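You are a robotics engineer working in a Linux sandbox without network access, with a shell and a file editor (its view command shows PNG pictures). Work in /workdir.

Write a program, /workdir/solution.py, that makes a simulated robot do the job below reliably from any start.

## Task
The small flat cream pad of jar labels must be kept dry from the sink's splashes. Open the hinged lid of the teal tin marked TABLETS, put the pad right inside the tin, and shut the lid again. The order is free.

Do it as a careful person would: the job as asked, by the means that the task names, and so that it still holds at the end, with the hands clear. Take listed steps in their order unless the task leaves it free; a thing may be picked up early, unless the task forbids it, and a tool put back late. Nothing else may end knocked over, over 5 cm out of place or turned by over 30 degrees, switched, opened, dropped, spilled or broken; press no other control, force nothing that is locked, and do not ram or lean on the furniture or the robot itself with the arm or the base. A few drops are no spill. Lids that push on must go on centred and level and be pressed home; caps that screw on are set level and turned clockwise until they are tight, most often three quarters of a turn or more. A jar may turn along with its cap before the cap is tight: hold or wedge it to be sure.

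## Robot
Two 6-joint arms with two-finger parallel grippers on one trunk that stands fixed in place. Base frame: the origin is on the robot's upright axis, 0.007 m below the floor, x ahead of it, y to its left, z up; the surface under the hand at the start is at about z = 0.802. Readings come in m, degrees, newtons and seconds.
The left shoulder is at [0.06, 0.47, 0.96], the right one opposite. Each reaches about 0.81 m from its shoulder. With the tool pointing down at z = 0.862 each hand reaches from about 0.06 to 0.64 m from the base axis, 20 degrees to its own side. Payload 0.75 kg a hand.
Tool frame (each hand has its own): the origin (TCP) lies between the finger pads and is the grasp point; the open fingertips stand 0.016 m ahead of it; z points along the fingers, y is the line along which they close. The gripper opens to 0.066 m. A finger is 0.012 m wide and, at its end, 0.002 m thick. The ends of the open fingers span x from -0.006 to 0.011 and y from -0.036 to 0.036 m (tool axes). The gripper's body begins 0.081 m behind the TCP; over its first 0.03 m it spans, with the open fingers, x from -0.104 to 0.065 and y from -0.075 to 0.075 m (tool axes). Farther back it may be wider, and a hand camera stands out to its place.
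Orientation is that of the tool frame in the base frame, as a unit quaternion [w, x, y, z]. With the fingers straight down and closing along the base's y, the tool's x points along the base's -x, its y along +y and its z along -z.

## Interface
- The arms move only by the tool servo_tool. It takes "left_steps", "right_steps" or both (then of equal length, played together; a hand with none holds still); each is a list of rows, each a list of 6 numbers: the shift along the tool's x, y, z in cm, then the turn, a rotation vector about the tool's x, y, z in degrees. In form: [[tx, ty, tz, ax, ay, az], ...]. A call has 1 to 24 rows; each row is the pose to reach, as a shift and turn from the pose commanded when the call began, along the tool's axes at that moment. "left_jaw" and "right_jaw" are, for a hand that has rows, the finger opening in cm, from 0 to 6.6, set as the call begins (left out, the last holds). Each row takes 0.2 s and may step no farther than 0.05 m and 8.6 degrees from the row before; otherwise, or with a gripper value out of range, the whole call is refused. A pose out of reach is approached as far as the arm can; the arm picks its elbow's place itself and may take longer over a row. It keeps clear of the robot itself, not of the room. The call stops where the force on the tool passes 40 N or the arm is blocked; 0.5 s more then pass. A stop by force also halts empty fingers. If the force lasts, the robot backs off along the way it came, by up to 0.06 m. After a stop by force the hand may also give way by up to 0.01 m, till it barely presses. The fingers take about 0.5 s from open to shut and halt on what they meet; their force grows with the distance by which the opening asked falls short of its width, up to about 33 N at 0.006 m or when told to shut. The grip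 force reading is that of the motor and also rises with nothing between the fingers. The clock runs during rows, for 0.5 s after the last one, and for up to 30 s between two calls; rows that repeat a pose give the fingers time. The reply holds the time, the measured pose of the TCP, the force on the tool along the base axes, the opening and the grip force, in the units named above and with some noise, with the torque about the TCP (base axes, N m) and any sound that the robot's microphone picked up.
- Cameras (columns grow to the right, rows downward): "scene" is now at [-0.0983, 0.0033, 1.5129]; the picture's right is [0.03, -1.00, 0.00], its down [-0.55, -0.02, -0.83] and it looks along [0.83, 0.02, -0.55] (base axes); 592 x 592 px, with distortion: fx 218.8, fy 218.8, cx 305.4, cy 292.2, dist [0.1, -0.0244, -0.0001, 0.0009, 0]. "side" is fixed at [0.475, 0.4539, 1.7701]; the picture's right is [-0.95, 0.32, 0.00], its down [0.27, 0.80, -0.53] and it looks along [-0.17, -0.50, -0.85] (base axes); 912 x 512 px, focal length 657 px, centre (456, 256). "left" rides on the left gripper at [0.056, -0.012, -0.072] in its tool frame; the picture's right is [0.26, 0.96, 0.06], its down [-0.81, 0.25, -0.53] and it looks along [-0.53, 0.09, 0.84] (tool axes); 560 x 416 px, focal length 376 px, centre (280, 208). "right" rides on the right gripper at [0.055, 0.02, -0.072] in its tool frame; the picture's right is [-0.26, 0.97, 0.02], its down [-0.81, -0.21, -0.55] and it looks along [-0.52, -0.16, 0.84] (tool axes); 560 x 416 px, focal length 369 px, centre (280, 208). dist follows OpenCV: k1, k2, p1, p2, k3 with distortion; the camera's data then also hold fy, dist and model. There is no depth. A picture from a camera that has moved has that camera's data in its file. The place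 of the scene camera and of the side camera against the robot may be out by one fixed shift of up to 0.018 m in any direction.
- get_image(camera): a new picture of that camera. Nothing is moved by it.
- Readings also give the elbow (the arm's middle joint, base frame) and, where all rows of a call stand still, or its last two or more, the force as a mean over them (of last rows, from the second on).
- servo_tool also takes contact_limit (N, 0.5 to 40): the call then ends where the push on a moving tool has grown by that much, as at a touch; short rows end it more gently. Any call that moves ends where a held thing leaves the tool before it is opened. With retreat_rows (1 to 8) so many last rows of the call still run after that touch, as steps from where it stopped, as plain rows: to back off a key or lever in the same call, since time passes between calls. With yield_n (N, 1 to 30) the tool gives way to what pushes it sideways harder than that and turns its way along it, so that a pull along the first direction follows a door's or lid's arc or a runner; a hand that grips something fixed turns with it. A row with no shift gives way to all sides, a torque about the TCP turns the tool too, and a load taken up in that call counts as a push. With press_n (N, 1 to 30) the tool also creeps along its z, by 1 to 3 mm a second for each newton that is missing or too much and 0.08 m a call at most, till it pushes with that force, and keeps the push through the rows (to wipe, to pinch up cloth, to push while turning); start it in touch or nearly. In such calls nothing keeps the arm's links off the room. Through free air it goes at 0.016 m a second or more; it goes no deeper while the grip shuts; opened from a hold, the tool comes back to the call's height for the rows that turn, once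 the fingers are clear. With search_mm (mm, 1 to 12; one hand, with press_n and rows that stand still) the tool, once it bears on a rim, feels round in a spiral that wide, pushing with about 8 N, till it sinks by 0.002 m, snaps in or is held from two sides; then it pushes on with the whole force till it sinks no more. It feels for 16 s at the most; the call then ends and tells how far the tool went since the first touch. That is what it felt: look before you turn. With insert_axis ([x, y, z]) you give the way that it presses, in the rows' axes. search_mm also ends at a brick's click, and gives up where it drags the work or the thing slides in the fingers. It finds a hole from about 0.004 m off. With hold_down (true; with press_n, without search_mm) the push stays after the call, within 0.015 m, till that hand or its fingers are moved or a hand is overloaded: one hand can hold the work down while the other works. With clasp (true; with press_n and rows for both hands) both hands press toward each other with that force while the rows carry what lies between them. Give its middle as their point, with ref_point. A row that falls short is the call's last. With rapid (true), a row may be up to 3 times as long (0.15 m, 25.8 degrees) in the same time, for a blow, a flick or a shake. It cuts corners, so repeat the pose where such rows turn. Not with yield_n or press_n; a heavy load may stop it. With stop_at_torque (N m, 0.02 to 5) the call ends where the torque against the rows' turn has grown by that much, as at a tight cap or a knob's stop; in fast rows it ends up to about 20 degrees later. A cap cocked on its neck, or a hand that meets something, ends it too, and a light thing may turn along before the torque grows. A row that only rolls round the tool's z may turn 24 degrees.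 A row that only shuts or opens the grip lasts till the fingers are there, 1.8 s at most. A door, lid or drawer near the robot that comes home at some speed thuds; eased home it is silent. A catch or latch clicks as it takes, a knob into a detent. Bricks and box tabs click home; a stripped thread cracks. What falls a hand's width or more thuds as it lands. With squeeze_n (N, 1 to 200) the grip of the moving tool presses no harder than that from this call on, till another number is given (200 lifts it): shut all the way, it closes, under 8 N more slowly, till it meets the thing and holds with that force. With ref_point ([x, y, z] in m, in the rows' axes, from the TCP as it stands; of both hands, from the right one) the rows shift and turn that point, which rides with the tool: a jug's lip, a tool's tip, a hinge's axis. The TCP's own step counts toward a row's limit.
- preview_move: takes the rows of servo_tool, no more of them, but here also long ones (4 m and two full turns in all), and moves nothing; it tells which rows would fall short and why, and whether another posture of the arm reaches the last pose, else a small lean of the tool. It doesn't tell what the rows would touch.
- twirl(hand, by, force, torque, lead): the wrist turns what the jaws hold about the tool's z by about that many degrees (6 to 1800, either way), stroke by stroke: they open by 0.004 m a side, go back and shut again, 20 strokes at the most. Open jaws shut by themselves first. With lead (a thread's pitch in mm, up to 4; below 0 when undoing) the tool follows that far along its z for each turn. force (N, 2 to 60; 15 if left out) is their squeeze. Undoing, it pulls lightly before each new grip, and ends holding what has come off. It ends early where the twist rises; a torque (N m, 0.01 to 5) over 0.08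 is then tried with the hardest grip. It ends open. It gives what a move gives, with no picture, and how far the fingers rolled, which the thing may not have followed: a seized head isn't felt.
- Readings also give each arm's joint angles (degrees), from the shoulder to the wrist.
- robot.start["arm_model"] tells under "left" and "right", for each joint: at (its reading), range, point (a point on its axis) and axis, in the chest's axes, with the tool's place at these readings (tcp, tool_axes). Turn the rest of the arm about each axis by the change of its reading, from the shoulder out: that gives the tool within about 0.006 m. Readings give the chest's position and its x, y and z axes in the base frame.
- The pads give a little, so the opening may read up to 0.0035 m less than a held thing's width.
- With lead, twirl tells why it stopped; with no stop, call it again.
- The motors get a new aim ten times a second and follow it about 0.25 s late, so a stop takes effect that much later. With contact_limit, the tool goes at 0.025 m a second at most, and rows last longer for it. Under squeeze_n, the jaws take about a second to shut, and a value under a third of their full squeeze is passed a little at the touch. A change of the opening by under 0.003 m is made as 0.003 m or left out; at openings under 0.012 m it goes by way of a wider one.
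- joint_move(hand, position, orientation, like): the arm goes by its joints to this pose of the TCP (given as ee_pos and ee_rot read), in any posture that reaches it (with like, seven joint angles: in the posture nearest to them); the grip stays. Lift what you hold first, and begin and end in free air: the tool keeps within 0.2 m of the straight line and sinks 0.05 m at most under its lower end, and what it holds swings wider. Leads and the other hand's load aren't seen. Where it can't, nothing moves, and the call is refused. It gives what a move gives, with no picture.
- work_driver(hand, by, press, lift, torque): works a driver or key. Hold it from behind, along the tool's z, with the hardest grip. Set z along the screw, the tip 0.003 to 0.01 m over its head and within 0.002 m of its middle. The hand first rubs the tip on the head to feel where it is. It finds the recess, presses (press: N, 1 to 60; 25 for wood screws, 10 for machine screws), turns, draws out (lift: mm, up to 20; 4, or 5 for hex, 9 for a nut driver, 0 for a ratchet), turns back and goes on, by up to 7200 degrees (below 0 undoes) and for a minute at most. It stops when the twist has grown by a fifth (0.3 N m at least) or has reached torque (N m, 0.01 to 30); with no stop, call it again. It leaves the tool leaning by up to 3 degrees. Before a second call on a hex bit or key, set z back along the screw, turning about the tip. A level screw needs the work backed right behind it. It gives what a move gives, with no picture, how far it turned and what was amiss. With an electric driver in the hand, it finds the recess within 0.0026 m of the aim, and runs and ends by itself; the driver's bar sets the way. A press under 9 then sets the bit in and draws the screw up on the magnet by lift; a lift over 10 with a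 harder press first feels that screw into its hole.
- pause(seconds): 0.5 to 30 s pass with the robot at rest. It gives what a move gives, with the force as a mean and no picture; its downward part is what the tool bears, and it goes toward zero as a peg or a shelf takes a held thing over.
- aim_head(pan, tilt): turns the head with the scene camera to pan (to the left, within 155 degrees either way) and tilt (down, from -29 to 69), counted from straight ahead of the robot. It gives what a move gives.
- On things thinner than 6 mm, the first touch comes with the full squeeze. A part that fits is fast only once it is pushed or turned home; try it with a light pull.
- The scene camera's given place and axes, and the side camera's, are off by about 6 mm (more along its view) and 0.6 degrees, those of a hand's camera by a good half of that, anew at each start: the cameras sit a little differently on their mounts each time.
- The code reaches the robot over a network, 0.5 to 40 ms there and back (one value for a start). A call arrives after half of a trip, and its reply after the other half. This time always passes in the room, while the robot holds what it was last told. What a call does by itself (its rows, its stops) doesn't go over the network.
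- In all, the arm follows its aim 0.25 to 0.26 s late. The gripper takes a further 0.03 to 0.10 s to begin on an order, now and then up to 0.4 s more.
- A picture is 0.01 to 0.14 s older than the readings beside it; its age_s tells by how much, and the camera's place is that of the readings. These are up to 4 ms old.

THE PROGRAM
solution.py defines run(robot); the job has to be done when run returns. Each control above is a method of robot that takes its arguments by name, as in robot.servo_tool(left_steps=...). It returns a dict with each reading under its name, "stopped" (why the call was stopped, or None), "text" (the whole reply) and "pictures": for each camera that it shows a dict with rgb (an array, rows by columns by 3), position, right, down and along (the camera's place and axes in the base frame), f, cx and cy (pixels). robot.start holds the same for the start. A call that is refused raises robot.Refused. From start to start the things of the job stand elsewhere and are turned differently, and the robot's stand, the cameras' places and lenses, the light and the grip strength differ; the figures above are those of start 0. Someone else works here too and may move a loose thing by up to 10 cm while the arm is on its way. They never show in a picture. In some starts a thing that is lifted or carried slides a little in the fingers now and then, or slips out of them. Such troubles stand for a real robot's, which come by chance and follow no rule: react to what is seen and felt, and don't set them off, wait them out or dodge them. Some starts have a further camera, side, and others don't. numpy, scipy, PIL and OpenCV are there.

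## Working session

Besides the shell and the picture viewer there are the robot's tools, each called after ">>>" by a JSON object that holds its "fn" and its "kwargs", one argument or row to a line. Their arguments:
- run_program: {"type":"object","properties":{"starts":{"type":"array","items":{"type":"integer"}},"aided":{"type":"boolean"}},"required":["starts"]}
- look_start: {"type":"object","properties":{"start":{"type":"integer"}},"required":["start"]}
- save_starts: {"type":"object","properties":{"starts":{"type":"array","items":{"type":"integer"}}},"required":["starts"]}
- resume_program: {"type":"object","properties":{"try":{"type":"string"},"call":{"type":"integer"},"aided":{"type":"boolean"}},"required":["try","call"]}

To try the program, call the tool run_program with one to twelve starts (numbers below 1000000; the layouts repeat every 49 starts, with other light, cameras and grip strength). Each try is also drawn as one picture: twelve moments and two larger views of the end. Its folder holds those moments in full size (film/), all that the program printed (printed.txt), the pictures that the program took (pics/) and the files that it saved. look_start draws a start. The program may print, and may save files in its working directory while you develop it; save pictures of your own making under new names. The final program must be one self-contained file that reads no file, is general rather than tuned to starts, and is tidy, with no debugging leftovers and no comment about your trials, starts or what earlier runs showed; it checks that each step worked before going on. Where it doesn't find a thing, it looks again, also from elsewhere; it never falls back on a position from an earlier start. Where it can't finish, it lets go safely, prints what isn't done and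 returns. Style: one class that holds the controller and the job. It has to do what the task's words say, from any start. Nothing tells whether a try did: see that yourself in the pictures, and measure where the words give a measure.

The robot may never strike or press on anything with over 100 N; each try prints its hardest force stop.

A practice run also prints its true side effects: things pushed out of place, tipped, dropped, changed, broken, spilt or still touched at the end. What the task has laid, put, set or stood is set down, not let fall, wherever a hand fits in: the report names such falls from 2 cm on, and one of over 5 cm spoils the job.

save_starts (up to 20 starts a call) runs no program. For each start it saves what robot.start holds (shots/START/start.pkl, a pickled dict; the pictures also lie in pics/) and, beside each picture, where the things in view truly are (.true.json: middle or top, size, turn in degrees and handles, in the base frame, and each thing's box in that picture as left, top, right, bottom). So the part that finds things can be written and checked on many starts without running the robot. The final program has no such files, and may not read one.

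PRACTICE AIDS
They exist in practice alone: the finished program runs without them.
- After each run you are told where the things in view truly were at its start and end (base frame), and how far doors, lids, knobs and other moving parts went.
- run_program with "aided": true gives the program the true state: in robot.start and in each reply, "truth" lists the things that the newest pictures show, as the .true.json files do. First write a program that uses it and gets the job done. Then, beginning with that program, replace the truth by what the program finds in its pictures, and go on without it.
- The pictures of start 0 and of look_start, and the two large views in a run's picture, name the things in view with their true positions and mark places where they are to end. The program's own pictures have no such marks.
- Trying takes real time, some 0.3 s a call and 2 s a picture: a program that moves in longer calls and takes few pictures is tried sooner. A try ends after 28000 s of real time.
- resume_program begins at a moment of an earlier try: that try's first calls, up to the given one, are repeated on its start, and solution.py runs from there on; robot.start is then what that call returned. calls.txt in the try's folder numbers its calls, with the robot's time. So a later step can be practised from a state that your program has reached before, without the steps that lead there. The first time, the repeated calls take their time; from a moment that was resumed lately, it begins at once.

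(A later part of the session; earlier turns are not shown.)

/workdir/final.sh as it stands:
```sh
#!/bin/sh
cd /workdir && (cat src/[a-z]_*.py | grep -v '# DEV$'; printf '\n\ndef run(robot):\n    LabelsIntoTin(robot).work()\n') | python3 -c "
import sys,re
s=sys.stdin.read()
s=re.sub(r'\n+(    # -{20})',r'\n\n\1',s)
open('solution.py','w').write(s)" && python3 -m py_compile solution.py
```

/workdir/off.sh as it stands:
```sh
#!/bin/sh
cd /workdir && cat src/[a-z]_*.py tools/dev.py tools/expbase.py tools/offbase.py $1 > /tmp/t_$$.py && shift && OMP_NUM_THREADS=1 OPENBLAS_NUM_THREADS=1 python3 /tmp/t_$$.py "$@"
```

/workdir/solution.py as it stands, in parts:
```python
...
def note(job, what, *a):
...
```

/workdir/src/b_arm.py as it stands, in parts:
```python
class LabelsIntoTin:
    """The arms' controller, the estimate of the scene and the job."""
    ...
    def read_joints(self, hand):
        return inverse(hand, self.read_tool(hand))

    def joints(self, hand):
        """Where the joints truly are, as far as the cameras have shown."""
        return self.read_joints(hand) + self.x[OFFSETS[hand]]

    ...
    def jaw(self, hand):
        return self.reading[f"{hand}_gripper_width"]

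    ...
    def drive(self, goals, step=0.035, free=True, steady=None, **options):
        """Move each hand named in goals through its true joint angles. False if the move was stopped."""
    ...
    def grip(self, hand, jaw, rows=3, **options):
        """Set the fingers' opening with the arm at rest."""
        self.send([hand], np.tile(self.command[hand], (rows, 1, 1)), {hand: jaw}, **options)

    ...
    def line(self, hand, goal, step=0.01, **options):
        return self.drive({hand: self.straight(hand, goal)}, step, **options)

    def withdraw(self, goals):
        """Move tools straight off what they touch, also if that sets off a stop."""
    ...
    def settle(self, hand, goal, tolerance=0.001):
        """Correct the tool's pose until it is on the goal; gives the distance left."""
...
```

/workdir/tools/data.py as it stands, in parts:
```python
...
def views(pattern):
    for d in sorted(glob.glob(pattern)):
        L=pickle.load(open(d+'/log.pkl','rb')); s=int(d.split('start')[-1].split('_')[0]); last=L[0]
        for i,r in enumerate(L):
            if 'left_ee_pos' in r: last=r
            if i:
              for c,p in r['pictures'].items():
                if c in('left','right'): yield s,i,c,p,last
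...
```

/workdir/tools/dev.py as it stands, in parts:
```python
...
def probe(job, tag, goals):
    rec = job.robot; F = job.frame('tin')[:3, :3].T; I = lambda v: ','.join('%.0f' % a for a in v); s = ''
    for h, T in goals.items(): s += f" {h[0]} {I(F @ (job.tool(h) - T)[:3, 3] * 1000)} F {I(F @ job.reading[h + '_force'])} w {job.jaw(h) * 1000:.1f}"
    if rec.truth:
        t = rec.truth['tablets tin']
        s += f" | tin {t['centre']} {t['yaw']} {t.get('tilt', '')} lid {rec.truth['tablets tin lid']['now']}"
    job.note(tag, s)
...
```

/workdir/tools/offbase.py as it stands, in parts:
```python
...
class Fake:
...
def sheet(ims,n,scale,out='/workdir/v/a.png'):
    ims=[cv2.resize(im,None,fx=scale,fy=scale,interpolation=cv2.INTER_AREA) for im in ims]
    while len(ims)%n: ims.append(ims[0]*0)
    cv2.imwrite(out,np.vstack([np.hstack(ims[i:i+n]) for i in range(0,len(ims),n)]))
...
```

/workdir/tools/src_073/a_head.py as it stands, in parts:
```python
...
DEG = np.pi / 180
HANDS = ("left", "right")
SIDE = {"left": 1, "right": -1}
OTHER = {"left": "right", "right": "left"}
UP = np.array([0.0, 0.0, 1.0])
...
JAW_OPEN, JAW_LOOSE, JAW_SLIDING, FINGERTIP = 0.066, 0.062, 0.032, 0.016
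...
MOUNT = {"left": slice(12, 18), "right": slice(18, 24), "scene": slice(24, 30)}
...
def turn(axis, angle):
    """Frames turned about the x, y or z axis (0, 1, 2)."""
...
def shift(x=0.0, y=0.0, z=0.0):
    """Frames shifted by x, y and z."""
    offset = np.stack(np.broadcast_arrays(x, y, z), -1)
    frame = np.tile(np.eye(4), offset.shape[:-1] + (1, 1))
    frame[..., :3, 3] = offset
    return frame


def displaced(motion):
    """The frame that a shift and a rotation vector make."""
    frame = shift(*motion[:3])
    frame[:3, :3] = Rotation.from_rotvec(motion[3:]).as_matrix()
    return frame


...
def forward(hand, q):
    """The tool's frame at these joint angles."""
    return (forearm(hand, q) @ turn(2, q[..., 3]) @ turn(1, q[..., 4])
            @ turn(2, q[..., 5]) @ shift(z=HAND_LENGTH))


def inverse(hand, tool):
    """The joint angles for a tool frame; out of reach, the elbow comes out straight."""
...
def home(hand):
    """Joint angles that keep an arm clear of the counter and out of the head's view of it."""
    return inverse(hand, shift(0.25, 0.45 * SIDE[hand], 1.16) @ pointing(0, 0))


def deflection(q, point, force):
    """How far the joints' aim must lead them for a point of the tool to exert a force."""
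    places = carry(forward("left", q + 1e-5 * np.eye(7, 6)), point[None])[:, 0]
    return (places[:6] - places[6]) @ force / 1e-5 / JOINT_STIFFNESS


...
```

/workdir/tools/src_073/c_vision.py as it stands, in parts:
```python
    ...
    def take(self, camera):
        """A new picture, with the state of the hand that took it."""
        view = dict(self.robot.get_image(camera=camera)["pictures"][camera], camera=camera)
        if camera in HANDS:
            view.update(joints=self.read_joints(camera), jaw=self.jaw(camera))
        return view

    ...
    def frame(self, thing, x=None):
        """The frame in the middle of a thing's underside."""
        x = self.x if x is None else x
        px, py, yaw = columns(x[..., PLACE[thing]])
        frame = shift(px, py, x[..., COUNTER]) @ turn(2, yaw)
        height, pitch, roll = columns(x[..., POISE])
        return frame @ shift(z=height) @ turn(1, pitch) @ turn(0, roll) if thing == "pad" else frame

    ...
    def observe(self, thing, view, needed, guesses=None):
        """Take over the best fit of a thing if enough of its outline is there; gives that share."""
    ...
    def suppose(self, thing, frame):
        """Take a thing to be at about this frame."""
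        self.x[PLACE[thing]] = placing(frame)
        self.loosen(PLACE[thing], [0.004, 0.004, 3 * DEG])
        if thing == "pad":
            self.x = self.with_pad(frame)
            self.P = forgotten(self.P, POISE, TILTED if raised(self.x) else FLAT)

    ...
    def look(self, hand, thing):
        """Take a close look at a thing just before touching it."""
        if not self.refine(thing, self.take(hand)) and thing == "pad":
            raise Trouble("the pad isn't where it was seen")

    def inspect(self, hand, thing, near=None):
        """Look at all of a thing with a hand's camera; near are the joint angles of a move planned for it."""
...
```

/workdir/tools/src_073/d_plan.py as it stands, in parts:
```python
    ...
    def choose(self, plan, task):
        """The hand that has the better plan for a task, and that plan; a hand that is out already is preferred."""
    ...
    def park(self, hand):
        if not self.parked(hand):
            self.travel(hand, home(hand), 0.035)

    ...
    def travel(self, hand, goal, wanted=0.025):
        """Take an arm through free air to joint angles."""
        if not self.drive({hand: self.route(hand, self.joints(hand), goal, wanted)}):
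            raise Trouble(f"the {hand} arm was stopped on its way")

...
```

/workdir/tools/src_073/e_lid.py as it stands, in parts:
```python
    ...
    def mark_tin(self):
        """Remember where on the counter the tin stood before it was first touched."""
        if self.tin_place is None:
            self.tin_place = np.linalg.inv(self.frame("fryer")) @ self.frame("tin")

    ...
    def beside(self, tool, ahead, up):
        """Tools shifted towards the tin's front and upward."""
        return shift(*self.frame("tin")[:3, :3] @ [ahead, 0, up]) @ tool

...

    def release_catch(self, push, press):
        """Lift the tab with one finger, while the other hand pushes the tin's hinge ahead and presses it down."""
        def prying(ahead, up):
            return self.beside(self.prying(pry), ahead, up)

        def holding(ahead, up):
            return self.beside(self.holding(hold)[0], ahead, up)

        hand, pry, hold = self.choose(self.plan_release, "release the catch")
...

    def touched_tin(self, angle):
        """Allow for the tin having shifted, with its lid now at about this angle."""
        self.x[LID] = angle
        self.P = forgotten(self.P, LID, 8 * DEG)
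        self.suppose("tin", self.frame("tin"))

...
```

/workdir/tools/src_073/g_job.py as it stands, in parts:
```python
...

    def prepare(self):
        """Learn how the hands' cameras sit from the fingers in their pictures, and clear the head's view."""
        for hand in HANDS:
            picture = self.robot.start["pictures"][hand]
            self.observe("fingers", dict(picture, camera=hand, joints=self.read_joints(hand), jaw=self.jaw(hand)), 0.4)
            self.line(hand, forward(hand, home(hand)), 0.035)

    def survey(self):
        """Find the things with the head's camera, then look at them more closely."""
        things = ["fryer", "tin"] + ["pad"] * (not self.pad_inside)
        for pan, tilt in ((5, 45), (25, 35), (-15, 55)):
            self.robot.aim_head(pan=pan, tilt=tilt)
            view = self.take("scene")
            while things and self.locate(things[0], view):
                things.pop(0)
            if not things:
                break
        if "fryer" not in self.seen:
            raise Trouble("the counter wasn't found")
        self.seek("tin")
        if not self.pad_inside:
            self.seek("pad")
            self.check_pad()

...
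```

>>> {"fn": "run_program", "kwargs": {
  "starts": [114,102,143,140,42,127,116,1028],
  "aided": true
}}

```text
start 114: the program ran to its end; ended at 13 s after 12 calls; force stops 0; side effects: none; picture: runs/079_start114/film.png
truly, at the start (base frame, m): tablets tin lid middle [0.481, 0.065, 0.963], turned to 0.0 degrees (shut 0.0, open 100.0); pad of jar labels middle [0.484, 0.274, 0.912], turned -179.0 degrees; tablets tin middle [0.482, 0.064, 0.934], turned -144.0 degrees; right fryer dial middle [0.637, 0.134, 1.156], turned to 0.0 degrees (shut 0.0, open 240.0); left fryer dial middle [0.627, 0.309, 1.156], turned to 0.0 degrees (shut 0.0, open 240.0); right fryer drawer middle [0.679, 0.136, 0.986], slid to 0.0 (shut 0.0, open 0.2); left fryer drawer middle [0.669, 0.311, 0.986], slid to 0.0 (shut 0.0, open 0.2)
truly, at the end (base frame, m): tablets tin lid middle [0.481, 0.065, 0.963], turned to 0.0 degrees (shut 0.0, open 100.0); pad of jar labels middle [0.484, 0.274, 0.912], turned -179.0 degrees; tablets tin middle [0.482, 0.064, 0.934], turned -144.0 degrees; left fryer dial middle [0.627, 0.309, 1.156], turned to 0.0 degrees (shut 0.0, open 240.0)
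truly, parts that move: tablets tin lid turns from 0 (shut) to 100 (open) degrees: 0 at the start, 0 to 0 on the way, 0 at the end; right fryer dial turns from 0 (shut) to 240 (open) degrees: 0 at the start, 0 to 0 on the way, 0 at the end; left fryer dial turns from 0 (shut) to 240 (open) degrees: 0 at the start, 0 to 0 on the way, 0 at the end; right fryer drawer slides from 0 (shut) to 200 (open) mm: 0 at the start, 0 to 0 on the way, 0 at the end; left fryer drawer slides from 0 (shut) to 200 (open) mm: 0 at the start, 0 to 0 on the way, 0 at the end

start 102: the program ran to its end; ended at 14 s after 12 calls; force stops 0; side effects: none; picture: runs/079_start102/film.png
truly, at the start (base frame, m): tablets tin lid middle [0.51, -0.037, 0.962], turned to -0.0 degrees (shut 0.0, open 100.0); pad of jar labels middle [0.471, 0.234, 0.911], turned 108.0 degrees; tablets tin middle [0.511, -0.038, 0.933], turned -103.0 degrees; right fryer dial middle [0.624, 0.049, 1.156], turned to 0.0 degrees (shut 0.0, open 240.0); left fryer dial middle [0.626, 0.224, 1.156], turned to 0.0 degrees (shut 0.0, open 240.0)
truly, at the end (base frame, m): tablets tin lid middle [0.51, -0.037, 0.962], turned to -0.0 degrees (shut 0.0, open 100.0); pad of jar labels middle [0.471, 0.234, 0.911], turned 108.0 degrees; tablets tin middle [0.511, -0.038, 0.933], turned -103.0 degrees; left fryer dial middle [0.626, 0.224, 1.156], turned to 0.0 degrees (shut 0.0, open 240.0)
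truly, parts that move: tablets tin lid turns from 0 (shut) to 100 (open) degrees: -0 at the start, -0 to -0 on the way, -0 at the end; right fryer dial turns from 0 (shut) to 240 (open) degrees: 0 at the start, 0 to 0 on the way, 0 at the end; left fryer dial turns from 0 (shut) to 240 (open) degrees: 0 at the start, 0 to 0 on the way, 0 at the end

start 143: the program ran to its end; ended at 14 s after 12 calls; force stops 0; side effects: none; picture: runs/079_start143/film.png
truly, at the start (base frame, m): tablets tin lid middle [0.477, -0.002, 0.978], turned to 6.1 degrees (shut 0.0, open 100.0); pad of jar labels middle [0.54, 0.207, 0.921], turned 47.0 degrees; tablets tin middle [0.477, -0.002, 0.943], turned -62.0 degrees; dishwasher tablet middle [0.435, 0.028, 0.929], turned 33.0 degrees; dishwasher tablet middle [0.476, 0.053, 0.929], turned 28.0 degrees; dishwasher tablet middle [0.456, -0.014, 0.929], turned 33.0 degrees; right fryer dial middle [0.636, 0.044, 1.165], turned to 0.0 degrees (shut 0.0, open 240.0); dishwasher tablet middle [0.477, -0.055, 0.929], turned 30.0 degrees; left fryer dial middle [0.637, 0.219, 1.165], turned to 0.0 degrees (shut 0.0, open 240.0)
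truly, at the end (base frame, m): tablets tin lid middle [0.477, -0.002, 0.978], turned to 6.1 degrees (shut 0.0, open 100.0); pad of jar labels middle [0.54, 0.207, 0.921], turned 47.0 degrees; tablets tin middle [0.477, -0.002, 0.943], turned -62.0 degrees
truly, parts that move: tablets tin lid turns from 0 (shut) to 100 (open) degrees: 6.1 at the start, 6.1 to 6.1 on the way, 6.1 at the end; right fryer dial turns from 0 (shut) to 240 (open) degrees: 0 at the start, 0 to 0 on the way, 0 at the end; left fryer dial turns from 0 (shut) to 240 (open) degrees: 0 at the start, 0 to 0 on the way, 0 at the end

start 140: the program ran to its end; ended at 13 s after 12 calls; force stops 0; side effects: none; picture: runs/079_start140/film.png
truly, at the start (base frame, m): tablets tin lid middle [0.516, 0.046, 0.955], turned to -0.0 degrees (shut 0.0, open 100.0); pad of jar labels middle [0.54, 0.267, 0.904], turned -117.0 degrees; tablets tin middle [0.516, 0.046, 0.926], turned -66.0 degrees; left fryer dial middle [0.625, 0.279, 1.149], turned to 0.0 degrees (shut 0.0, open 240.0); right fryer dial middle [0.64, 0.105, 1.149], turned to 0.0 degrees (shut 0.0, open 240.0); left fryer drawer middle [0.666, 0.283, 0.978], slid to 0.0 (shut 0.0, open 0.2); right fryer drawer middle [0.682, 0.108, 0.978], slid to -0.0 (shut 0.0, open 0.2)
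truly, at the end (base frame, m): tablets tin lid middle [0.516, 0.046, 0.955], turned to -0.0 degrees (shut 0.0, open 100.0); pad of jar labels middle [0.54, 0.267, 0.904], turned -117.0 degrees; tablets tin middle [0.516, 0.046, 0.926], turned -66.0 degrees; left fryer dial middle [0.625, 0.279, 1.149], turned to 0.0 degrees (shut 0.0, open 240.0)
truly, parts that move: tablets tin lid turns from 0 (shut) to 100 (open) degrees: -0 at the start, -0 to -0 on the way, -0 at the end; left fryer dial turns from 0 (shut) to 240 (open) degrees: 0 at the start, 0 to 0 on the way, 0 at the end; right fryer dial turns from 0 (shut) to 240 (open) degrees: 0 at the start, 0 to 0 on the way, 0 at the end; left fryer drawer slides from 0 (shut) to 200 (open) mm: 0 at the start, 0 to 0 on the way, 0 at the end; right fryer drawer slides from 0 (shut) to 200 (open) mm: -0 at the start, -0 to -0 on the way, -0 at the end

start 42: the program ran to its end; ended at 14 s after 12 calls; force stops 0; side effects: none; picture: runs/079_start42/film.png
truly, at the start (base frame, m): tablets tin lid middle [0.516, 0.046, 0.955], turned to -0.0 degrees (shut 0.0, open 100.0); pad of jar labels middle [0.54, 0.267, 0.904], turned -117.0 degrees; tablets tin middle [0.516, 0.046, 0.926], turned -66.0 degrees; right fryer dial middle [0.64, 0.105, 1.149], turned to 0.0 degrees (shut 0.0, open 240.0); left fryer dial middle [0.625, 0.279, 1.149], turned to 0.0 degrees (shut 0.0, open 240.0)
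truly, at the end (base frame, m): tablets tin lid middle [0.516, 0.046, 0.955], turned to -0.0 degrees (shut 0.0, open 100.0); pad of jar labels middle [0.54, 0.267, 0.904], turned -117.0 degrees; tablets tin middle [0.516, 0.046, 0.926], turned -66.0 degrees; left fryer dial middle [0.625, 0.279, 1.149], turned to 0.0 degrees (shut 0.0, open 240.0)
truly, parts that move: tablets tin lid turns from 0 (shut) to 100 (open) degrees: -0 at the start, -0 to -0 on the way, -0 at the end; right fryer dial turns from 0 (shut) to 240 (open) degrees: 0 at the start, 0 to 0 on the way, 0 at the end; left fryer dial turns from 0 (shut) to 240 (open) degrees: 0 at the start, 0 to 0 on the way, 0 at the end

start 127: the program ran to its end; ended at 12 s after 12 calls; force stops 0; side effects: none; picture: runs/079_start127/film.png
truly, at the start (base frame, m): tablets tin lid middle [0.362, 0.066, 0.963], turned to -0.0 degrees (shut 0.0, open 100.0); pad of jar labels middle [0.439, 0.32, 0.912], turned -46.0 degrees; tablets tin middle [0.362, 0.067, 0.934], turned 7.0 degrees; left fryer dial middle [0.529, 0.305, 1.156], turned to 0.0 degrees (shut 0.0, open 240.0); right fryer dial middle [0.547, 0.131, 1.156], turned to 0.0 degrees (shut 0.0, open 240.0); left fryer drawer middle [0.571, 0.309, 0.986], slid to 0.0 (shut 0.0, open 0.2); right fryer drawer middle [0.589, 0.135, 0.986], slid to 0.0 (shut 0.0, open 0.2); air fryer middle [0.673, 0.232, 1.061], turned -84.0 degrees; washing-up bowl middle [0.551, -0.63, 0.873], turned -84.0 degrees
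truly, at the end (base frame, m): tablets tin lid middle [0.362, 0.066, 0.963], turned to -0.0 degrees (shut 0.0, open 100.0); pad of jar labels middle [0.439, 0.32, 0.912], turned -46.0 degrees; tablets tin middle [0.362, 0.067, 0.934], turned 7.0 degrees; left fryer dial middle [0.529, 0.305, 1.156], turned to 0.0 degrees (shut 0.0, open 240.0); left fryer drawer middle [0.571, 0.309, 0.986], slid to 0.0 (shut 0.0, open 0.2); right fryer dial middle [0.547, 0.131, 1.156], turned to 0.0 degrees (shut 0.0, open 240.0)
truly, parts that move: tablets tin lid turns from 0 (shut) to 100 (open) degrees: -0 at the start, -0 to -0 on the way, -0 at the end; left fryer dial turns from 0 (shut) to 240 (open) degrees: 0 at the start, 0 to 0 on the way, 0 at the end; right fryer dial turns from 0 (shut) to 240 (open) degrees: 0 at the start, 0 to 0 on the way, 0 at the end; left fryer drawer slides from 0 (shut) to 200 (open) mm: 0 at the start, 0 to 0 on the way, 0 at the end; right fryer drawer slides from 0 (shut) to 200 (open) mm: 0 at the start, 0 to 0 on the way, 0 at the end

start 116: the program ran to its end; ended at 13 s after 12 calls; force stops 0; side effects: none; picture: runs/079_start116/film.png
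truly, at the start (base frame, m): tablets tin lid middle [0.345, 0.005, 0.983], turned to 13.9 degrees (shut 0.0, open 100.0); pad of jar labels middle [0.354, 0.302, 0.918], turned 91.0 degrees; tablets tin middle [0.347, 0.005, 0.94], turned 93.0 degrees; left fryer dial middle [0.529, 0.271, 1.163], turned to 0.0 degrees (shut 0.0, open 240.0); right fryer dial middle [0.546, 0.097, 1.163], turned to 0.0 degrees (shut 0.0, open 240.0); dishwasher tablet middle [0.321, 0.053, 0.927], turned -178.0 degrees; dishwasher tablet middle [0.37, 0.052, 0.927], turned -176.0 degrees; dishwasher tablet middle [0.371, 0.006, 0.927], turned -173.0 degrees; left fryer drawer middle [0.571, 0.275, 0.992], slid to 0.0 (shut 0.0, open 0.2); right fryer drawer middle [0.588, 0.101, 0.992], slid to 0.0 (shut 0.0, open 0.2); dishwasher tablet middle [0.372, -0.04, 0.927], turned -172.0 degrees; air fryer middle [0.672, 0.197, 1.068], turned -85.0 degrees; washing-up bowl middle [0.543, -0.665, 0.879], turned -85.0 degrees
truly, at the end (base frame, m): tablets tin lid middle [0.345, 0.005, 0.983], turned to 13.9 degrees (shut 0.0, open 100.0); pad of jar labels middle [0.354, 0.302, 0.918], turned 91.0 degrees; tablets tin middle [0.347, 0.005, 0.94], turned 93.0 degrees; left fryer dial middle [0.529, 0.271, 1.163], turned to 0.0 degrees (shut 0.0, open 240.0); left fryer drawer middle [0.571, 0.275, 0.992], slid to 0.0 (shut 0.0, open 0.2)
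truly, parts that move: tablets tin lid turns from 0 (shut) to 100 (open) degrees: 13.9 at the start, 13.9 to 13.9 on the way, 13.9 at the end; left fryer dial turns from 0 (shut) to 240 (open) degrees: 0 at the start, 0 to 0 on the way, 0 at the end; right fryer dial turns from 0 (shut) to 240 (open) degrees: 0 at the start, 0 to 0 on the way, 0 at the end; left fryer drawer slides from 0 (shut) to 200 (open) mm: 0 at the start, 0 to 0 on the way, 0 at the end; right fryer drawer slides from 0 (shut) to 200 (open) mm: 0 at the start, 0 to 0 on the way, 0 at the end

start 1028: the program ran to its end; ended at 12 s after 12 calls; force stops 0; side effects: none; picture: runs/079_start1028/film.png
truly, at the start (base frame, m): tablets tin lid middle [0.383, 0.138, 0.962], turned to -0.0 degrees (shut 0.0, open 100.0); pad of jar labels middle [0.353, 0.354, 0.911], turned -53.0 degrees; tablets tin middle [0.384, 0.138, 0.933], turned -72.0 degrees; left fryer dial middle [0.587, 0.342, 1.156], turned to 0.0 degrees (shut 0.0, open 240.0); right fryer dial middle [0.604, 0.168, 1.156], turned to 0.0 degrees (shut 0.0, open 240.0); left fryer drawer middle [0.629, 0.346, 0.985], slid to 0.0 (shut 0.0, open 0.2); right fryer drawer middle [0.645, 0.172, 0.985], slid to 0.0 (shut 0.0, open 0.2)
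truly, at the end (base frame, m): tablets tin lid middle [0.383, 0.138, 0.962], turned to -0.0 degrees (shut 0.0, open 100.0); pad of jar labels middle [0.353, 0.354, 0.911], turned -53.0 degrees; tablets tin middle [0.384, 0.138, 0.933], turned -72.0 degrees; left fryer dial middle [0.587, 0.342, 1.156], turned to 0.0 degrees (shut 0.0, open 240.0); left fryer drawer middle [0.629, 0.346, 0.985], slid to 0.0 (shut 0.0, open 0.2)
truly, parts that move: tablets tin lid turns from 0 (shut) to 100 (open) degrees: -0 at the start, -0 to -0 on the way, -0 at the end; left fryer dial turns from 0 (shut) to 240 (open) degrees: 0 at the start, 0 to 0 on the way, 0 at the end; right fryer dial turns from 0 (shut) to 240 (open) degrees: 0 at the start, 0 to 0 on the way, 0 at the end; left fryer drawer slides from 0 (shut) to 200 (open) mm: 0 at the start, 0 to 0 on the way, 0 at the end; right fryer drawer slides from 0 (shut) to 200 (open) mm: 0 at the start, 0 to 0 on the way, 0 at the end
```

```bash
cd /workdir && ./final.sh; cat > /tmp/c.py <<'E'
ims=[]
for d in sorted(glob.glob('/workdir/runs/079*')):
    L=pickle.load(open(d+'/log.pkl','rb'))
    for h in HANDS:
        job=LabelsIntoTin(Fake(L[0])); views=[]
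        for r in L:
            if 'left_ee_pos' in r: job.reading=r
            if h in (r.get('pictures') or {}): views.append(dict(r['pictures'][h],camera=h,joints=job.read_joints(h),jaw=job.jaw(h)))
        views.append(dict(views[-1],rgb=np.mean([v['rgb'] for v in views[:4]],0)))
        views.append(dict(views[-1],rgb=np.mean([v['rgb'] for v in views[:3]],0)))
        s=''
        for k,v in enumerate(views):
            job=LabelsIntoTin(Fake(L[0])); sh=job.observe('fingers',v,0.1)
            tip=(np.linalg.inv(job.bracket[h]@displaced(job.x[MOUNT[h]])@np.linalg.inv(job.bracket[h])))[:3,3]*1e3
            s+=' | %.2f %4.1f %4.1f %4.1f'%(sh,*tip)
            if h=='left' and d[-3:] in ('114','028','127') and k in (1,2,3,4): ims.append(job.im)
        print(d[-4:],h[0],s)
sheet(ims,4,0.55)
E
./off.sh /tmp/c.py
```

```text
t102 l  | 0.44 -3.4 -0.7 -0.5 | 0.48 -2.3 -0.5  5.6 | 0.87 -2.3 -0.5  5.9 | 0.92 -0.2 -3.4 -0.9 | 0.86 -2.3 -0.5  5.8 | 0.81 -2.3 -0.5  5.8
t102 r  | 0.94 -1.3  0.9  1.4 | 0.89 -1.3  0.9  1.4 | 0.82 -1.3  0.8  1.4 | 0.77 -1.3  0.8  1.5 | 0.97 -1.3  0.9  1.4 | 0.93 -1.3  0.9  1.4
1028 l  | 0.62  1.4 -2.5 -5.1 | 0.66 -3.2  1.9  3.7 | 1.00 -3.2  1.8  3.5 | 0.98 -3.2  1.8  3.8 | 0.99 -3.1  1.8  3.5 | 0.99 -3.1  1.8  3.4
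1028 r  | 0.98 -1.4  0.3  2.2 | 0.97 -1.4  0.3  2.2 | 0.93 -1.5  0.2  2.4 | 0.98 -1.4  0.2  2.3 | 1.00 -1.4  0.3  2.2 | 1.00 -1.4  0.3  2.2
t114 l  | 0.36 -8.5 -6.7  7.4 | 0.76 -3.4 -4.4  4.2 | 0.88 -3.5 -4.5  4.3 | 0.99 -3.6 -4.4  4.4 | 0.99 -3.5 -4.4  4.2 | 0.91 -3.5 -4.4  4.1
t114 r  | 0.99  0.9  1.9  3.2 | 0.97  0.9  1.9  3.0 | 0.89  0.8  1.8  3.6 | 0.82  0.9  1.8  3.1 | 1.00  0.9  1.9  3.1 | 1.00  0.9  1.9  3.1
t116 l  | 0.60  3.6 -0.7  7.2 | 0.45  1.6  0.9 11.3 | 0.84  5.3 -3.0  1.5 | 0.86  5.3 -3.0  1.6 | 0.95  5.3 -3.0  1.4 | 0.94  5.3 -3.0  1.4
t116 r  | 1.00 -4.4  5.2  5.4 | 0.99 -4.4  5.2  5.4 | 0.96 -4.4  5.2  5.4 | 0.69 -4.4  5.1  5.5 | 1.00 -4.4  5.2  5.4 | 1.00 -4.4  5.2  5.4
t127 l  | 0.54  0.0 -4.9 -3.1 | 0.69 -1.1 -3.8 -0.7 | 0.91 -3.6 -1.3  4.7 | 0.99 -3.6 -1.2  4.8 | 1.00 -3.5 -1.3  4.6 | 0.98 -3.5 -1.3  4.5
t127 r  | 0.97 -2.2  2.0  5.5 | 0.99 -2.2  2.0  5.5 | 0.91 -2.2  2.0  5.6 | 0.81 -2.2  1.9  5.6 | 0.99 -2.2  2.0  5.5 | 0.99 -2.2  2.0  5.5
t140 l  | 0.48 -4.6  2.0  5.3 | 0.85 -5.4  1.6  7.5 | 0.95 -5.5  1.5  7.5 | 0.96 -5.5  1.6  7.7 | 1.00 -5.4  1.6  7.4 | 0.99 -5.4  1.6  7.4
t140 r  | 0.99  3.9  0.0 -1.0 | 0.98  3.9 -0.0 -1.2 | 0.96  3.8 -0.0 -0.9 | 0.91  3.9 -0.1 -1.0 | 0.99  3.9 -0.0 -1.1 | 0.99  3.9 -0.0 -1.1
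t143 l  | 0.44 -0.3 -2.0 -4.5 | 0.77  0.5 -1.8  1.3 | 0.90  0.6 -1.9  1.5 | 0.98  0.5 -1.8  1.6 | 0.93  0.6 -1.8  1.4 | 0.91  0.6 -1.9  1.4
t143 r  | 0.99  0.7 -0.2 -3.4 | 0.99  0.7 -0.2 -3.5 | 0.93  0.7 -0.2 -3.4 | 0.72  0.7 -0.2 -3.3 | 0.97  0.7 -0.2 -3.4 | 0.99  0.7 -0.2 -3.4
rt42 l  | 0.49 -3.6  4.0  0.7 | 0.69 -3.9  3.8  1.5 | 0.94 -4.0  3.7  1.5 | 0.94 -4.1  3.8  1.8 | 1.00 -4.0  3.8  1.5 | 0.96 -3.9  3.8  1.5
rt42 r  | 0.98 -1.6  1.0  1.1 | 0.97 -1.6  0.9  1.0 | 0.95 -1.6  0.9  1.1 | 0.95 -1.6  0.9  1.1 | 1.00 -1.6  0.9  1.0 | 1.00 -1.6  0.9  1.0
```

View /workdir/v/a.png

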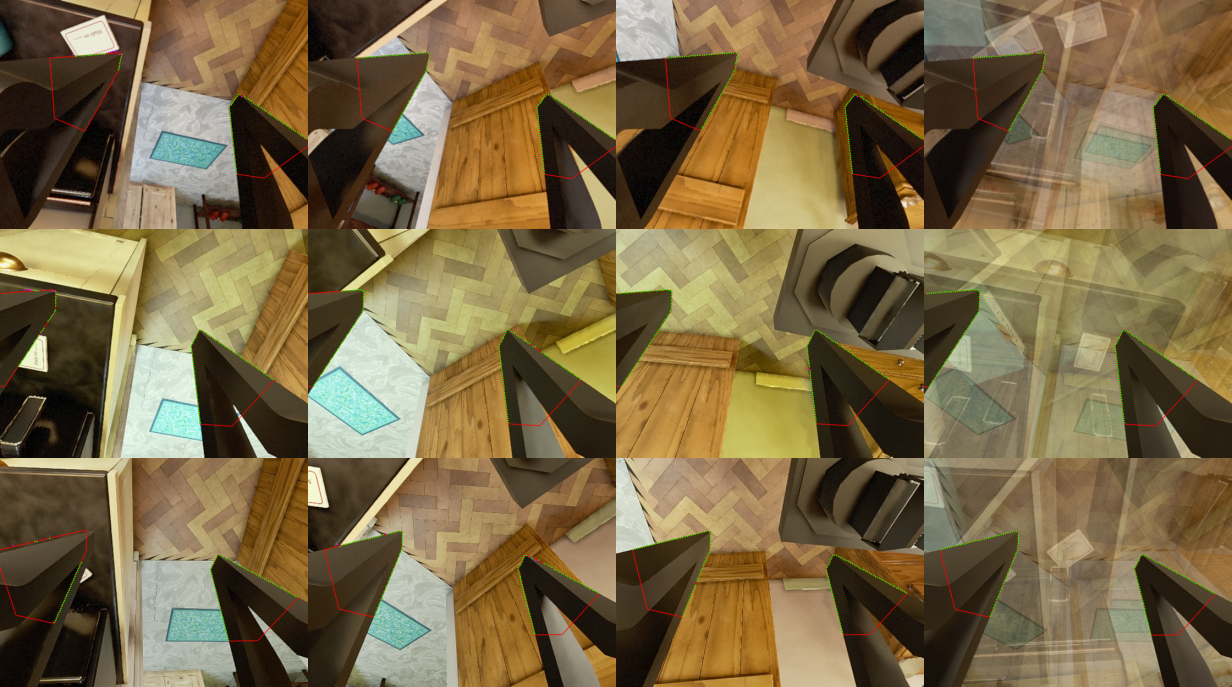

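```bash
cd /workdir && head -2 runs/077_start1026/fits.txt; python3 - <<'E'
p='src/g_job.py'; s=open(p).read()
a=s.index('    def prepare(self):'); b=s.index('    def survey(self):')
s=s[:a]+'''    def prepare(self):
        """Learn how the hands' cameras sit from the fingers in their pictures, and clear the head's view.

        The dark fingers hardly show against the dark counter, but they stand out in the mean of several pictures.
        """
        for hand in HANDS:
            views = [self.robot.start["pictures"][hand]]
            for roll in (90, 45, 0):
                self.line(hand, forward(hand, home(hand)) @ turn(2, -SIDE[hand] * roll * DEG), 0.035)
                views.append(self.take(hand))
            self.observe("fingers", dict(views[-1], rgb=np.mean([view["rgb"] for view in views], 0)), 0.4)

'''+s[b:]
open(p,'w').write(s)

p='src/e_lid.py'; s=open(p).read()
a=s.index('    def release_catch(self'); b=s.index('    def touched_tin(self')
s=s[:a]+'''    def hold_down(self, hand, tool, force):
        """Set the fingers astride the tin's hinge and load them with a force. False if they slide off the lid."""
        self.settle(hand, self.beside(tool, -0.012, 0.004))
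        self.line(hand, self.beside(tool, 0.001, 0.002), 0.005)
        self.line(hand, self.beside(tool, 0.002, -0.003), 0.005, free=False)
        for effort in (0.4, 0.7, 1, 1):
            q = self.joints(hand)
            self.drive({hand: [q + deflection(q, 0.012 * UP, effort * force)]}, 0.006, free=False, steady=hand)
            self.probe(('hold', effort), {hand: tool})  # DEV
            if self.tool(hand)[2, 3] < tool[2, 3] - 0.012:
                return False
        return True

    def lift_tab(self, hand, p):
        """Put a finger under the tab and pull upward harder and harder, until the finger rises."""
        self.look(hand, "tin")
        tool = self.prying(p)
        self.settle(hand, self.beside(tool, 0.001, -0.006))
        for up in (0.012, 0.02, 0.028, 0.036):
            done = self.line(hand, shift(z=up) @ tool, 0.004, free=False)
            self.probe(('lift', up), {hand: tool})  # DEV
            if not done or self.tool(hand)[2, 3] > tool[2, 3] + 0.009:
                break
        self.withdraw({hand: shift(z=0.018) @ tool})

    def release_catch(self, push, press):
        """Lift the tab with one finger, while the other hand pushes the tin's hinge ahead and presses it down."""
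        def prying(ahead, up):
            return self.beside(self.prying(pry), ahead, up)

        def holding(ahead, up):
            return self.beside(self.holding(hold)[0], ahead, up)

        hand, pry, hold = self.choose(self.plan_release, "release the catch")
        holder = OTHER[hand]
        self.park(hand)
        self.inspect(holder, "tin", inverse(holder, holding(0, 0)))
        self.travel(holder, inverse(holder, holding(-0.014, 0.035)))
        self.inspect(hand, "tin", inverse(hand, prying(0, 0)))
        self.travel(hand, inverse(hand, prying(0.035, -0.006)))
        self.look(hand, "tin")
        self.look(holder, "tin")
        self.mark_tin()
        self.grip(holder, hold[4])
        held = self.hold_down(holder, holding(0, 0), push * self.frame("tin")[:3, 0] - press * UP)
        self.suppose("tin", shift(*(self.tool(holder) - holding(0, 0))[:3, 3]) @ self.frame("tin"))
        if held:
            self.lift_tab(hand, pry)
        self.drive({holder: [self.joints(holder)]}, 0.01, free=False, steady=holder)
        self.grip(holder, hold[4] + 0.014)
        self.withdraw({holder: holding(-0.014, 0.035)})
        if held:
            self.withdraw({hand: prying(0.002, -0.005)})
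        self.withdraw({hand: prying(0.035, -0.004)})
        self.probe('released', {})  # DEV
        self.touched_tin(5 * DEG)
        self.grip(holder, JAW_OPEN)
        self.park(holder)
        self.inspect(hand, "tin")

'''+s[b:]
open(p,'w').write(s)
E
./mk.sh
```

```text
0 fingers/left [0.68, 0.68, 0.69] mount [-0.6  2.  -2.4] S1
1 fingers/right [0.99] mount [-1.8  2.1  0.7] S1
```

>>> {"fn": "run_program", "kwargs": {
  "starts": [1026,1027,1028,1033,114,127],
  "aided": true
}}

```text
start 1026: the program ran to its end; ended at 509 s after 282 calls; force stops 0; side effects: none; picture: runs/080_start1026/film.png
truly, at the start (base frame, m): tablets tin lid middle [0.472, 0.05, 0.971], turned to -0.0 degrees (shut 0.0, open 100.0); pad of jar labels middle [0.436, 0.262, 0.92], turned 170.0 degrees; tablets tin middle [0.472, 0.049, 0.942], turned -172.0 degrees; right fryer dial middle [0.58, 0.151, 1.165], turned to 0.0 degrees (shut 0.0, open 240.0); left fryer dial middle [0.567, 0.326, 1.165], turned to 0.0 degrees (shut 0.0, open 240.0); right fryer drawer middle [0.622, 0.154, 0.994], slid to 0.0 (shut 0.0, open 0.2); left fryer drawer middle [0.609, 0.329, 0.994], slid to 0.0 (shut 0.0, open 0.2); washing-up bowl middle [0.543, -0.608, 0.881], turned -88.0 degrees; air fryer middle [0.708, 0.248, 1.07], turned -86.0 degrees
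truly, at the end (base frame, m): tablets tin lid middle [0.47, 0.051, 0.971], turned to -0.0 degrees (shut 0.0, open 100.0); pad of jar labels middle [0.467, 0.049, 0.939], turned 93.0 degrees; tablets tin middle [0.47, 0.051, 0.942], turned -175.0 degrees; left fryer dial middle [0.567, 0.326, 1.165], turned to 0.0 degrees (shut 0.0, open 240.0); left fryer drawer middle [0.609, 0.329, 0.994], slid to 0.0 (shut 0.0, open 0.2); right fryer dial middle [0.58, 0.151, 1.165], turned to 0.0 degrees (shut 0.0, open 240.0)
truly, parts that move: tablets tin lid turns from 0 (shut) to 100 (open) degrees: -0 at the start, -0 to 98.2 on the way, -0 at the end; right fryer dial turns from 0 (shut) to 240 (open) degrees: 0 at the start, 0 to 0 on the way, 0 at the end; left fryer dial turns from 0 (shut) to 240 (open) degrees: 0 at the start, 0 to 0 on the way, 0 at the end; right fryer drawer slides from 0 (shut) to 200 (open) mm: 0 at the start, 0 to 0 on the way, 0 at the end; left fryer drawer slides from 0 (shut) to 200 (open) mm: 0 at the start, 0 to 0 on the way, 0 at the end; hot tap turns from 0 (shut) to 80 (open) degrees: 0 at the start, 0 to 0 on the way, 0 at the end; tap spout turns from -40 (shut) to 40 (open) degrees: 35 at the start, 35 to 35 on the way, 35 at the end; dishwasher door turns from 0 (shut) to 88 (open) degrees: -0 at the start, -0 to -0 on the way, -0 at the end

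start 1027: the program ran to its end; ended at 443 s after 244 calls; force stops 0; side effects: none; picture: runs/080_start1027/film.png
truly, at the start (base frame, m): tablets tin lid middle [0.452, -0.089, 0.956], turned to -0.0 degrees (shut 0.0, open 100.0); pad of jar labels middle [0.423, 0.13, 0.906], turned -8.0 degrees; tablets tin middle [0.451, -0.089, 0.928], turned 55.0 degrees; right fryer dial middle [0.599, -0.013, 1.15], turned to 0.0 degrees (shut 0.0, open 240.0); right fryer drawer middle [0.641, -0.013, 0.979], slid to 0.0 (shut 0.0, open 0.2); left fryer dial middle [0.6, 0.162, 1.15], turned to 0.0 degrees (shut 0.0, open 240.0)
truly, at the end (base frame, m): tablets tin lid middle [0.444, -0.082, 0.956], turned to -0.0 degrees (shut 0.0, open 100.0); pad of jar labels middle [0.435, -0.099, 0.925], turned 149.0 degrees; tablets tin middle [0.443, -0.082, 0.928], turned 59.0 degrees; left fryer dial middle [0.6, 0.162, 1.15], turned to 0.0 degrees (shut 0.0, open 240.0)
truly, parts that move: tablets tin lid turns from 0 (shut) to 100 (open) degrees: -0 at the start, -0 to 98.6 on the way, -0 at the end; right fryer dial turns from 0 (shut) to 240 (open) degrees: 0 at the start, 0 to 0 on the way, 0 at the end; right fryer drawer slides from 0 (shut) to 200 (open) mm: 0 at the start, 0 to 0 on the way, 0 at the end; left fryer dial turns from 0 (shut) to 240 (open) degrees: 0 at the start, 0 to 0 on the way, 0 at the end; left fryer drawer slides from 0 (shut) to 200 (open) mm: 0 at the start, 0 to 0 on the way, 0 at the end; hot tap turns from 0 (shut) to 80 (open) degrees: 0 at the start, 0 to 0 on the way, 0 at the end; dishwasher door turns from 0 (shut) to 88 (open) degrees: -0 at the start, -0 to -0 on the way, -0 at the end

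start 1028: the program ran to its end; ended at 397 s after 228 calls; force stops 0; side effects: none; picture: runs/080_start1028/film.png
truly, at the start (base frame, m): tablets tin lid middle [0.383, 0.138, 0.962], turned to -0.0 degrees (shut 0.0, open 100.0); pad of jar labels middle [0.353, 0.354, 0.911], turned -53.0 degrees; tablets tin middle [0.384, 0.138, 0.933], turned -72.0 degrees; left fryer dial middle [0.587, 0.342, 1.156], turned to 0.0 degrees (shut 0.0, open 240.0); right fryer dial middle [0.604, 0.168, 1.156], turned to 0.0 degrees (shut 0.0, open 240.0); left fryer drawer middle [0.629, 0.346, 0.985], slid to 0.0 (shut 0.0, open 0.2); right fryer drawer middle [0.645, 0.172, 0.985], slid to 0.0 (shut 0.0, open 0.2)
truly, at the end (base frame, m): tablets tin lid middle [0.385, 0.136, 0.962], turned to -0.0 degrees (shut 0.0, open 100.0); pad of jar labels middle [0.382, 0.143, 0.93], turned 16.0 degrees; tablets tin middle [0.386, 0.136, 0.933], turned -72.0 degrees; left fryer dial middle [0.587, 0.342, 1.156], turned to 0.0 degrees (shut 0.0, open 240.0); left fryer drawer middle [0.629, 0.346, 0.985], slid to 0.0 (shut 0.0, open 0.2); right fryer dial middle [0.604, 0.168, 1.156], turned to 0.0 degrees (shut 0.0, open 240.0)
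truly, parts that move: tablets tin lid turns from 0 (shut) to 100 (open) degrees: -0 at the start, -0 to 95.4 on the way, -0 at the end; left fryer dial turns from 0 (shut) to 240 (open) degrees: 0 at the start, 0 to 0 on the way, 0 at the end; right fryer dial turns from 0 (shut) to 240 (open) degrees: 0 at the start, 0 to 0 on the way, 0 at the end; left fryer drawer slides from 0 (shut) to 200 (open) mm: 0 at the start, 0 to 0 on the way, 0 at the end; right fryer drawer slides from 0 (shut) to 200 (open) mm: 0 at the start, 0 to 0 on the way, 0 at the end; dishwasher door turns from 0 (shut) to 88 (open) degrees: -0 at the start, -0 to -0 on the way, -0 at the end

start 1033: the program ran to its end; ended at 255 s after 131 calls; force stops 0; side effects: none; picture: runs/080_start1033/film.png
truly, at the start (base frame, m): tablets tin lid middle [0.51, -0.037, 0.962], turned to -0.0 degrees (shut 0.0, open 100.0); pad of jar labels middle [0.471, 0.234, 0.911], turned 108.0 degrees; tablets tin middle [0.511, -0.038, 0.933], turned -103.0 degrees; right fryer dial middle [0.624, 0.049, 1.156], turned to 0.0 degrees (shut 0.0, open 240.0); left fryer dial middle [0.626, 0.224, 1.156], turned to 0.0 degrees (shut 0.0, open 240.0)
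truly, at the end (base frame, m): tablets tin lid middle [0.523, -0.042, 0.962], turned to -0.0 degrees (shut 0.0, open 100.0); pad of jar labels middle [0.521, -0.067, 0.93], turned 147.0 degrees; tablets tin middle [0.524, -0.042, 0.933], turned -102.0 degrees; left fryer dial middle [0.626, 0.224, 1.156], turned to 0.0 degrees (shut 0.0, open 240.0)
truly, parts that move: tablets tin lid turns from 0 (shut) to 100 (open) degrees: -0 at the start, -0 to 88.8 on the way, -0 at the end; right fryer dial turns from 0 (shut) to 240 (open) degrees: 0 at the start, 0 to 0 on the way, 0 at the end; left fryer dial turns from 0 (shut) to 240 (open) degrees: 0 at the start, 0 to 0 on the way, 0 at the end; right fryer drawer slides from 0 (shut) to 200 (open) mm: 0 at the start, 0 to 0 on the way, 0 at the end; left fryer drawer slides from 0 (shut) to 200 (open) mm: 0 at the start, 0 to 0 on the way, 0 at the end; dishwasher door turns from 0 (shut) to 88 (open) degrees: -0 at the start, -0 to -0 on the way, -0 at the end; hot tap turns from 0 (shut) to 80 (open) degrees: 0 at the start, 0 to 0 on the way, 0 at the end

start 114: the program ran to its end; ended at 509 s after 279 calls; force stops 0; side effects: none; picture: runs/080_start114/film.png
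truly, at the start (base frame, m): tablets tin lid middle [0.481, 0.065, 0.963], turned to 0.0 degrees (shut 0.0, open 100.0); pad of jar labels middle [0.484, 0.274, 0.912], turned -179.0 degrees; tablets tin middle [0.482, 0.064, 0.934], turned -144.0 degrees; right fryer dial middle [0.637, 0.134, 1.156], turned to 0.0 degrees (shut 0.0, open 240.0); left fryer dial middle [0.627, 0.309, 1.156], turned to 0.0 degrees (shut 0.0, open 240.0); right fryer drawer middle [0.679, 0.136, 0.986], slid to 0.0 (shut 0.0, open 0.2); left fryer drawer middle [0.669, 0.311, 0.986], slid to 0.0 (shut 0.0, open 0.2)
truly, at the end (base frame, m): tablets tin lid middle [0.494, 0.05, 0.963], turned to 0.0 degrees (shut 0.0, open 100.0); pad of jar labels middle [0.488, 0.047, 0.931], turned 119.0 degrees; tablets tin middle [0.494, 0.05, 0.934], turned -151.0 degrees; left fryer dial middle [0.627, 0.309, 1.156], turned to 0.0 degrees (shut 0.0, open 240.0)
truly, parts that move: tablets tin lid turns from 0 (shut) to 100 (open) degrees: 0 at the start, 0 to 99.8 on the way, 0 at the end; right fryer dial turns from 0 (shut) to 240 (open) degrees: 0 at the start, 0 to 0 on the way, 0 at the end; left fryer dial turns from 0 (shut) to 240 (open) degrees: 0 at the start, 0 to 0 on the way, 0 at the end; right fryer drawer slides from 0 (shut) to 200 (open) mm: 0 at the start, 0 to 0 on the way, 0 at the end; left fryer drawer slides from 0 (shut) to 200 (open) mm: 0 at the start, 0 to 0 on the way, 0 at the end; dishwasher door turns from 0 (shut) to 88 (open) degrees: -0 at the start, -0 to -0 on the way, -0 at the end

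start 127: the program ran to its end; ended at 373 s after 201 calls; force stops 0; side effects: none; picture: runs/080_start127/film.png
truly, at the start (base frame, m): tablets tin lid middle [0.362, 0.066, 0.963], turned to -0.0 degrees (shut 0.0, open 100.0); pad of jar labels middle [0.439, 0.32, 0.912], turned -46.0 degrees; tablets tin middle [0.362, 0.067, 0.934], turned 7.0 degrees; left fryer dial middle [0.529, 0.305, 1.156], turned to 0.0 degrees (shut 0.0, open 240.0); right fryer dial middle [0.547, 0.131, 1.156], turned to 0.0 degrees (shut 0.0, open 240.0); left fryer drawer middle [0.571, 0.309, 0.986], slid to 0.0 (shut 0.0, open 0.2); right fryer drawer middle [0.589, 0.135, 0.986], slid to 0.0 (shut 0.0, open 0.2); air fryer middle [0.673, 0.232, 1.061], turned -84.0 degrees; washing-up bowl middle [0.551, -0.63, 0.873], turned -84.0 degrees
truly, at the end (base frame, m): tablets tin lid middle [0.36, 0.066, 0.963], turned to -0.0 degrees (shut 0.0, open 100.0); pad of jar labels middle [0.353, 0.063, 0.931], turned 96.0 degrees; tablets tin middle [0.359, 0.067, 0.934], turned 7.0 degrees; left fryer dial middle [0.529, 0.305, 1.156], turned to 0.0 degrees (shut 0.0, open 240.0); left fryer drawer middle [0.571, 0.309, 0.986], slid to 0.0 (shut 0.0, open 0.2); right fryer dial middle [0.547, 0.131, 1.156], turned to 0.0 degrees (shut 0.0, open 240.0)
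truly, parts that move: tablets tin lid turns from 0 (shut) to 100 (open) degrees: -0 at the start, -0 to 90.3 on the way, -0 at the end; left fryer dial turns from 0 (shut) to 240 (open) degrees: 0 at the start, 0 to 0 on the way, 0 at the end; right fryer dial turns from 0 (shut) to 240 (open) degrees: 0 at the start, 0 to 0 on the way, 0 at the end; left fryer drawer slides from 0 (shut) to 200 (open) mm: 0 at the start, 0 to 0 on the way, 0 at the end; right fryer drawer slides from 0 (shut) to 200 (open) mm: 0 at the start, 0 to 0 on the way, 0 at the end; dishwasher door turns from 0 (shut) to 88 (open) degrees: -0 at the start, -0 to -0 on the way, -0 at the end
```

```bash
cd /workdir && ./final.sh; grep -h "fingers/" runs/080*/fits.txt | awk '{printf "%s %s; ", $2,$3}'; echo; for d in runs/080*; do echo "== ${d##*t}"; grep -B1 -E "released" <(grep -E "lift|released" $d/fits.txt) | grep -v '^--' | sed -e "s/[()',]\+ */ /g" -e 's/  */ /g'; grep -E "STOP| down " $d/fits.txt | cut -c1-75; done; awk 'length>120' solution.py | wc -l; grep -c "DEV\|probe\|note(" solution.py; md5sum solution.py; cp solution.py tools/final_081.py; cp -r src tools/src_081
```

```text
fingers/left [1.0]; fingers/right [0.99]; fingers/left [1.0]; fingers/right [1.0]; fingers/left [1.0]; fingers/right [1.0]; fingers/left [0.98]; fingers/right [1.0]; fingers/left [0.99]; fingers/right [1.0]; fingers/left [1.0]; fingers/right [0.99]; 
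== 1026
48 lift 0.028 l 1 0 15 F 0 -3 -19 w 66.0 | tin [0.47 0.061 0.949] -171.0 7 lid 0.1
54 released | tin [0.471 0.058 0.942] -171.0 0 lid -0.0
145 lift 0.028 r 1 -0 26 F 0 -0 -10 w 66.0 | tin [0.397 0.017 0.942] 4.0 0 lid 11.8
151 released | tin [0.397 0.017 0.942] 4.0 0 lid 9.6
138 STOP stopped in row 1 (left hand): the held thing left the tool; the co
245 down  l -0,-0,-0 F -1,2,12 w 66.0 | tin [0.47, 0.051, 0.942] -175.0 0 l
== 1027
47 lift 0.028 r 0 -1 17 F -0 1 -15 w 65.9 | tin [0.457 -0.09 0.938] 56.0 11 lid 0.1
53 released | tin [0.456 -0.087 0.928] 56.0 0 lid -0.0
106 lift 0.02 r -0 0 16 F -1 1 -14 w 65.9 | tin [0.4 -0.134 0.928] 0.0 0 lid 8.4
112 released | tin [0.401 -0.134 0.928] 0.0 0 lid 8.3
108 STOP stopped in row 4 (left hand): the held thing left the tool; the co
185 down  l 1,-1,0 F 1,-6,15 w 65.3 | tin [0.407, -0.034, 0.928] 137.0 0 li
== 1028
45 lift 0.036 r 1 -1 -1 F -5 -9 -24 w 66.0 | tin [0.381 0.138 0.933] -72.0 0 lid 0.0
51 released | tin [0.381 0.138 0.933] -72.0 0 lid 2.6
114 lift 0.012 r 1 0 9 F -0 -0 -11 w 66.0 | tin [0.416 0.027 0.933] 5.0 0 lid 3.2
120 released | tin [0.416 0.027 0.933] 5.0 0 lid 7.3
192 down  l -1,-1,0 F -2,-2,21 w 66.0 | tin [0.386, 0.137, 0.933] -72.0 0 l
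== 1033
48 lift 0.036 l -1 -1 -0 F -3 6 -23 w 66.0 | tin [0.51 -0.037 0.933] -103.0 0 lid 0.1
54 released | tin [0.51 -0.038 0.933] -103.0 0 lid 2.6
97 down  l -0,-0,0 F -4,-1,11 w 65.3 | tin [0.524, -0.042, 0.933] -102.0 0 
== 114
40 released | tin [0.462 0.095 0.934] -146.0 0 lid 0.0
129 lift 0.02 r -0 -1 15 F -3 1 -12 w 66.1 | tin [0.427 -0.001 0.934] 3.0 0 lid 7.4
135 released | tin [0.427 -0.001 0.934] 3.0 0 lid 7.8
239 down  l -1,-1,0 F 1,-0,9 w 66.1 | tin [0.494, 0.05, 0.934] -151.0 0 lid
== 127
42 lift 0.036 r 0 -1 26 F -2 2 -14 w 66.0 | tin [0.362 0.061 0.934] 6.0 0 lid 12.5
48 released | tin [0.362 0.061 0.934] 6.0 0 lid 7.9
129 down  l -1,0,1 F 1,-5,18 w 65.7 | tin [0.374, 0.049, 0.934] -100.0 0 li
0
0
516d941d5ab6e302947486686715d45c  solution.py
```

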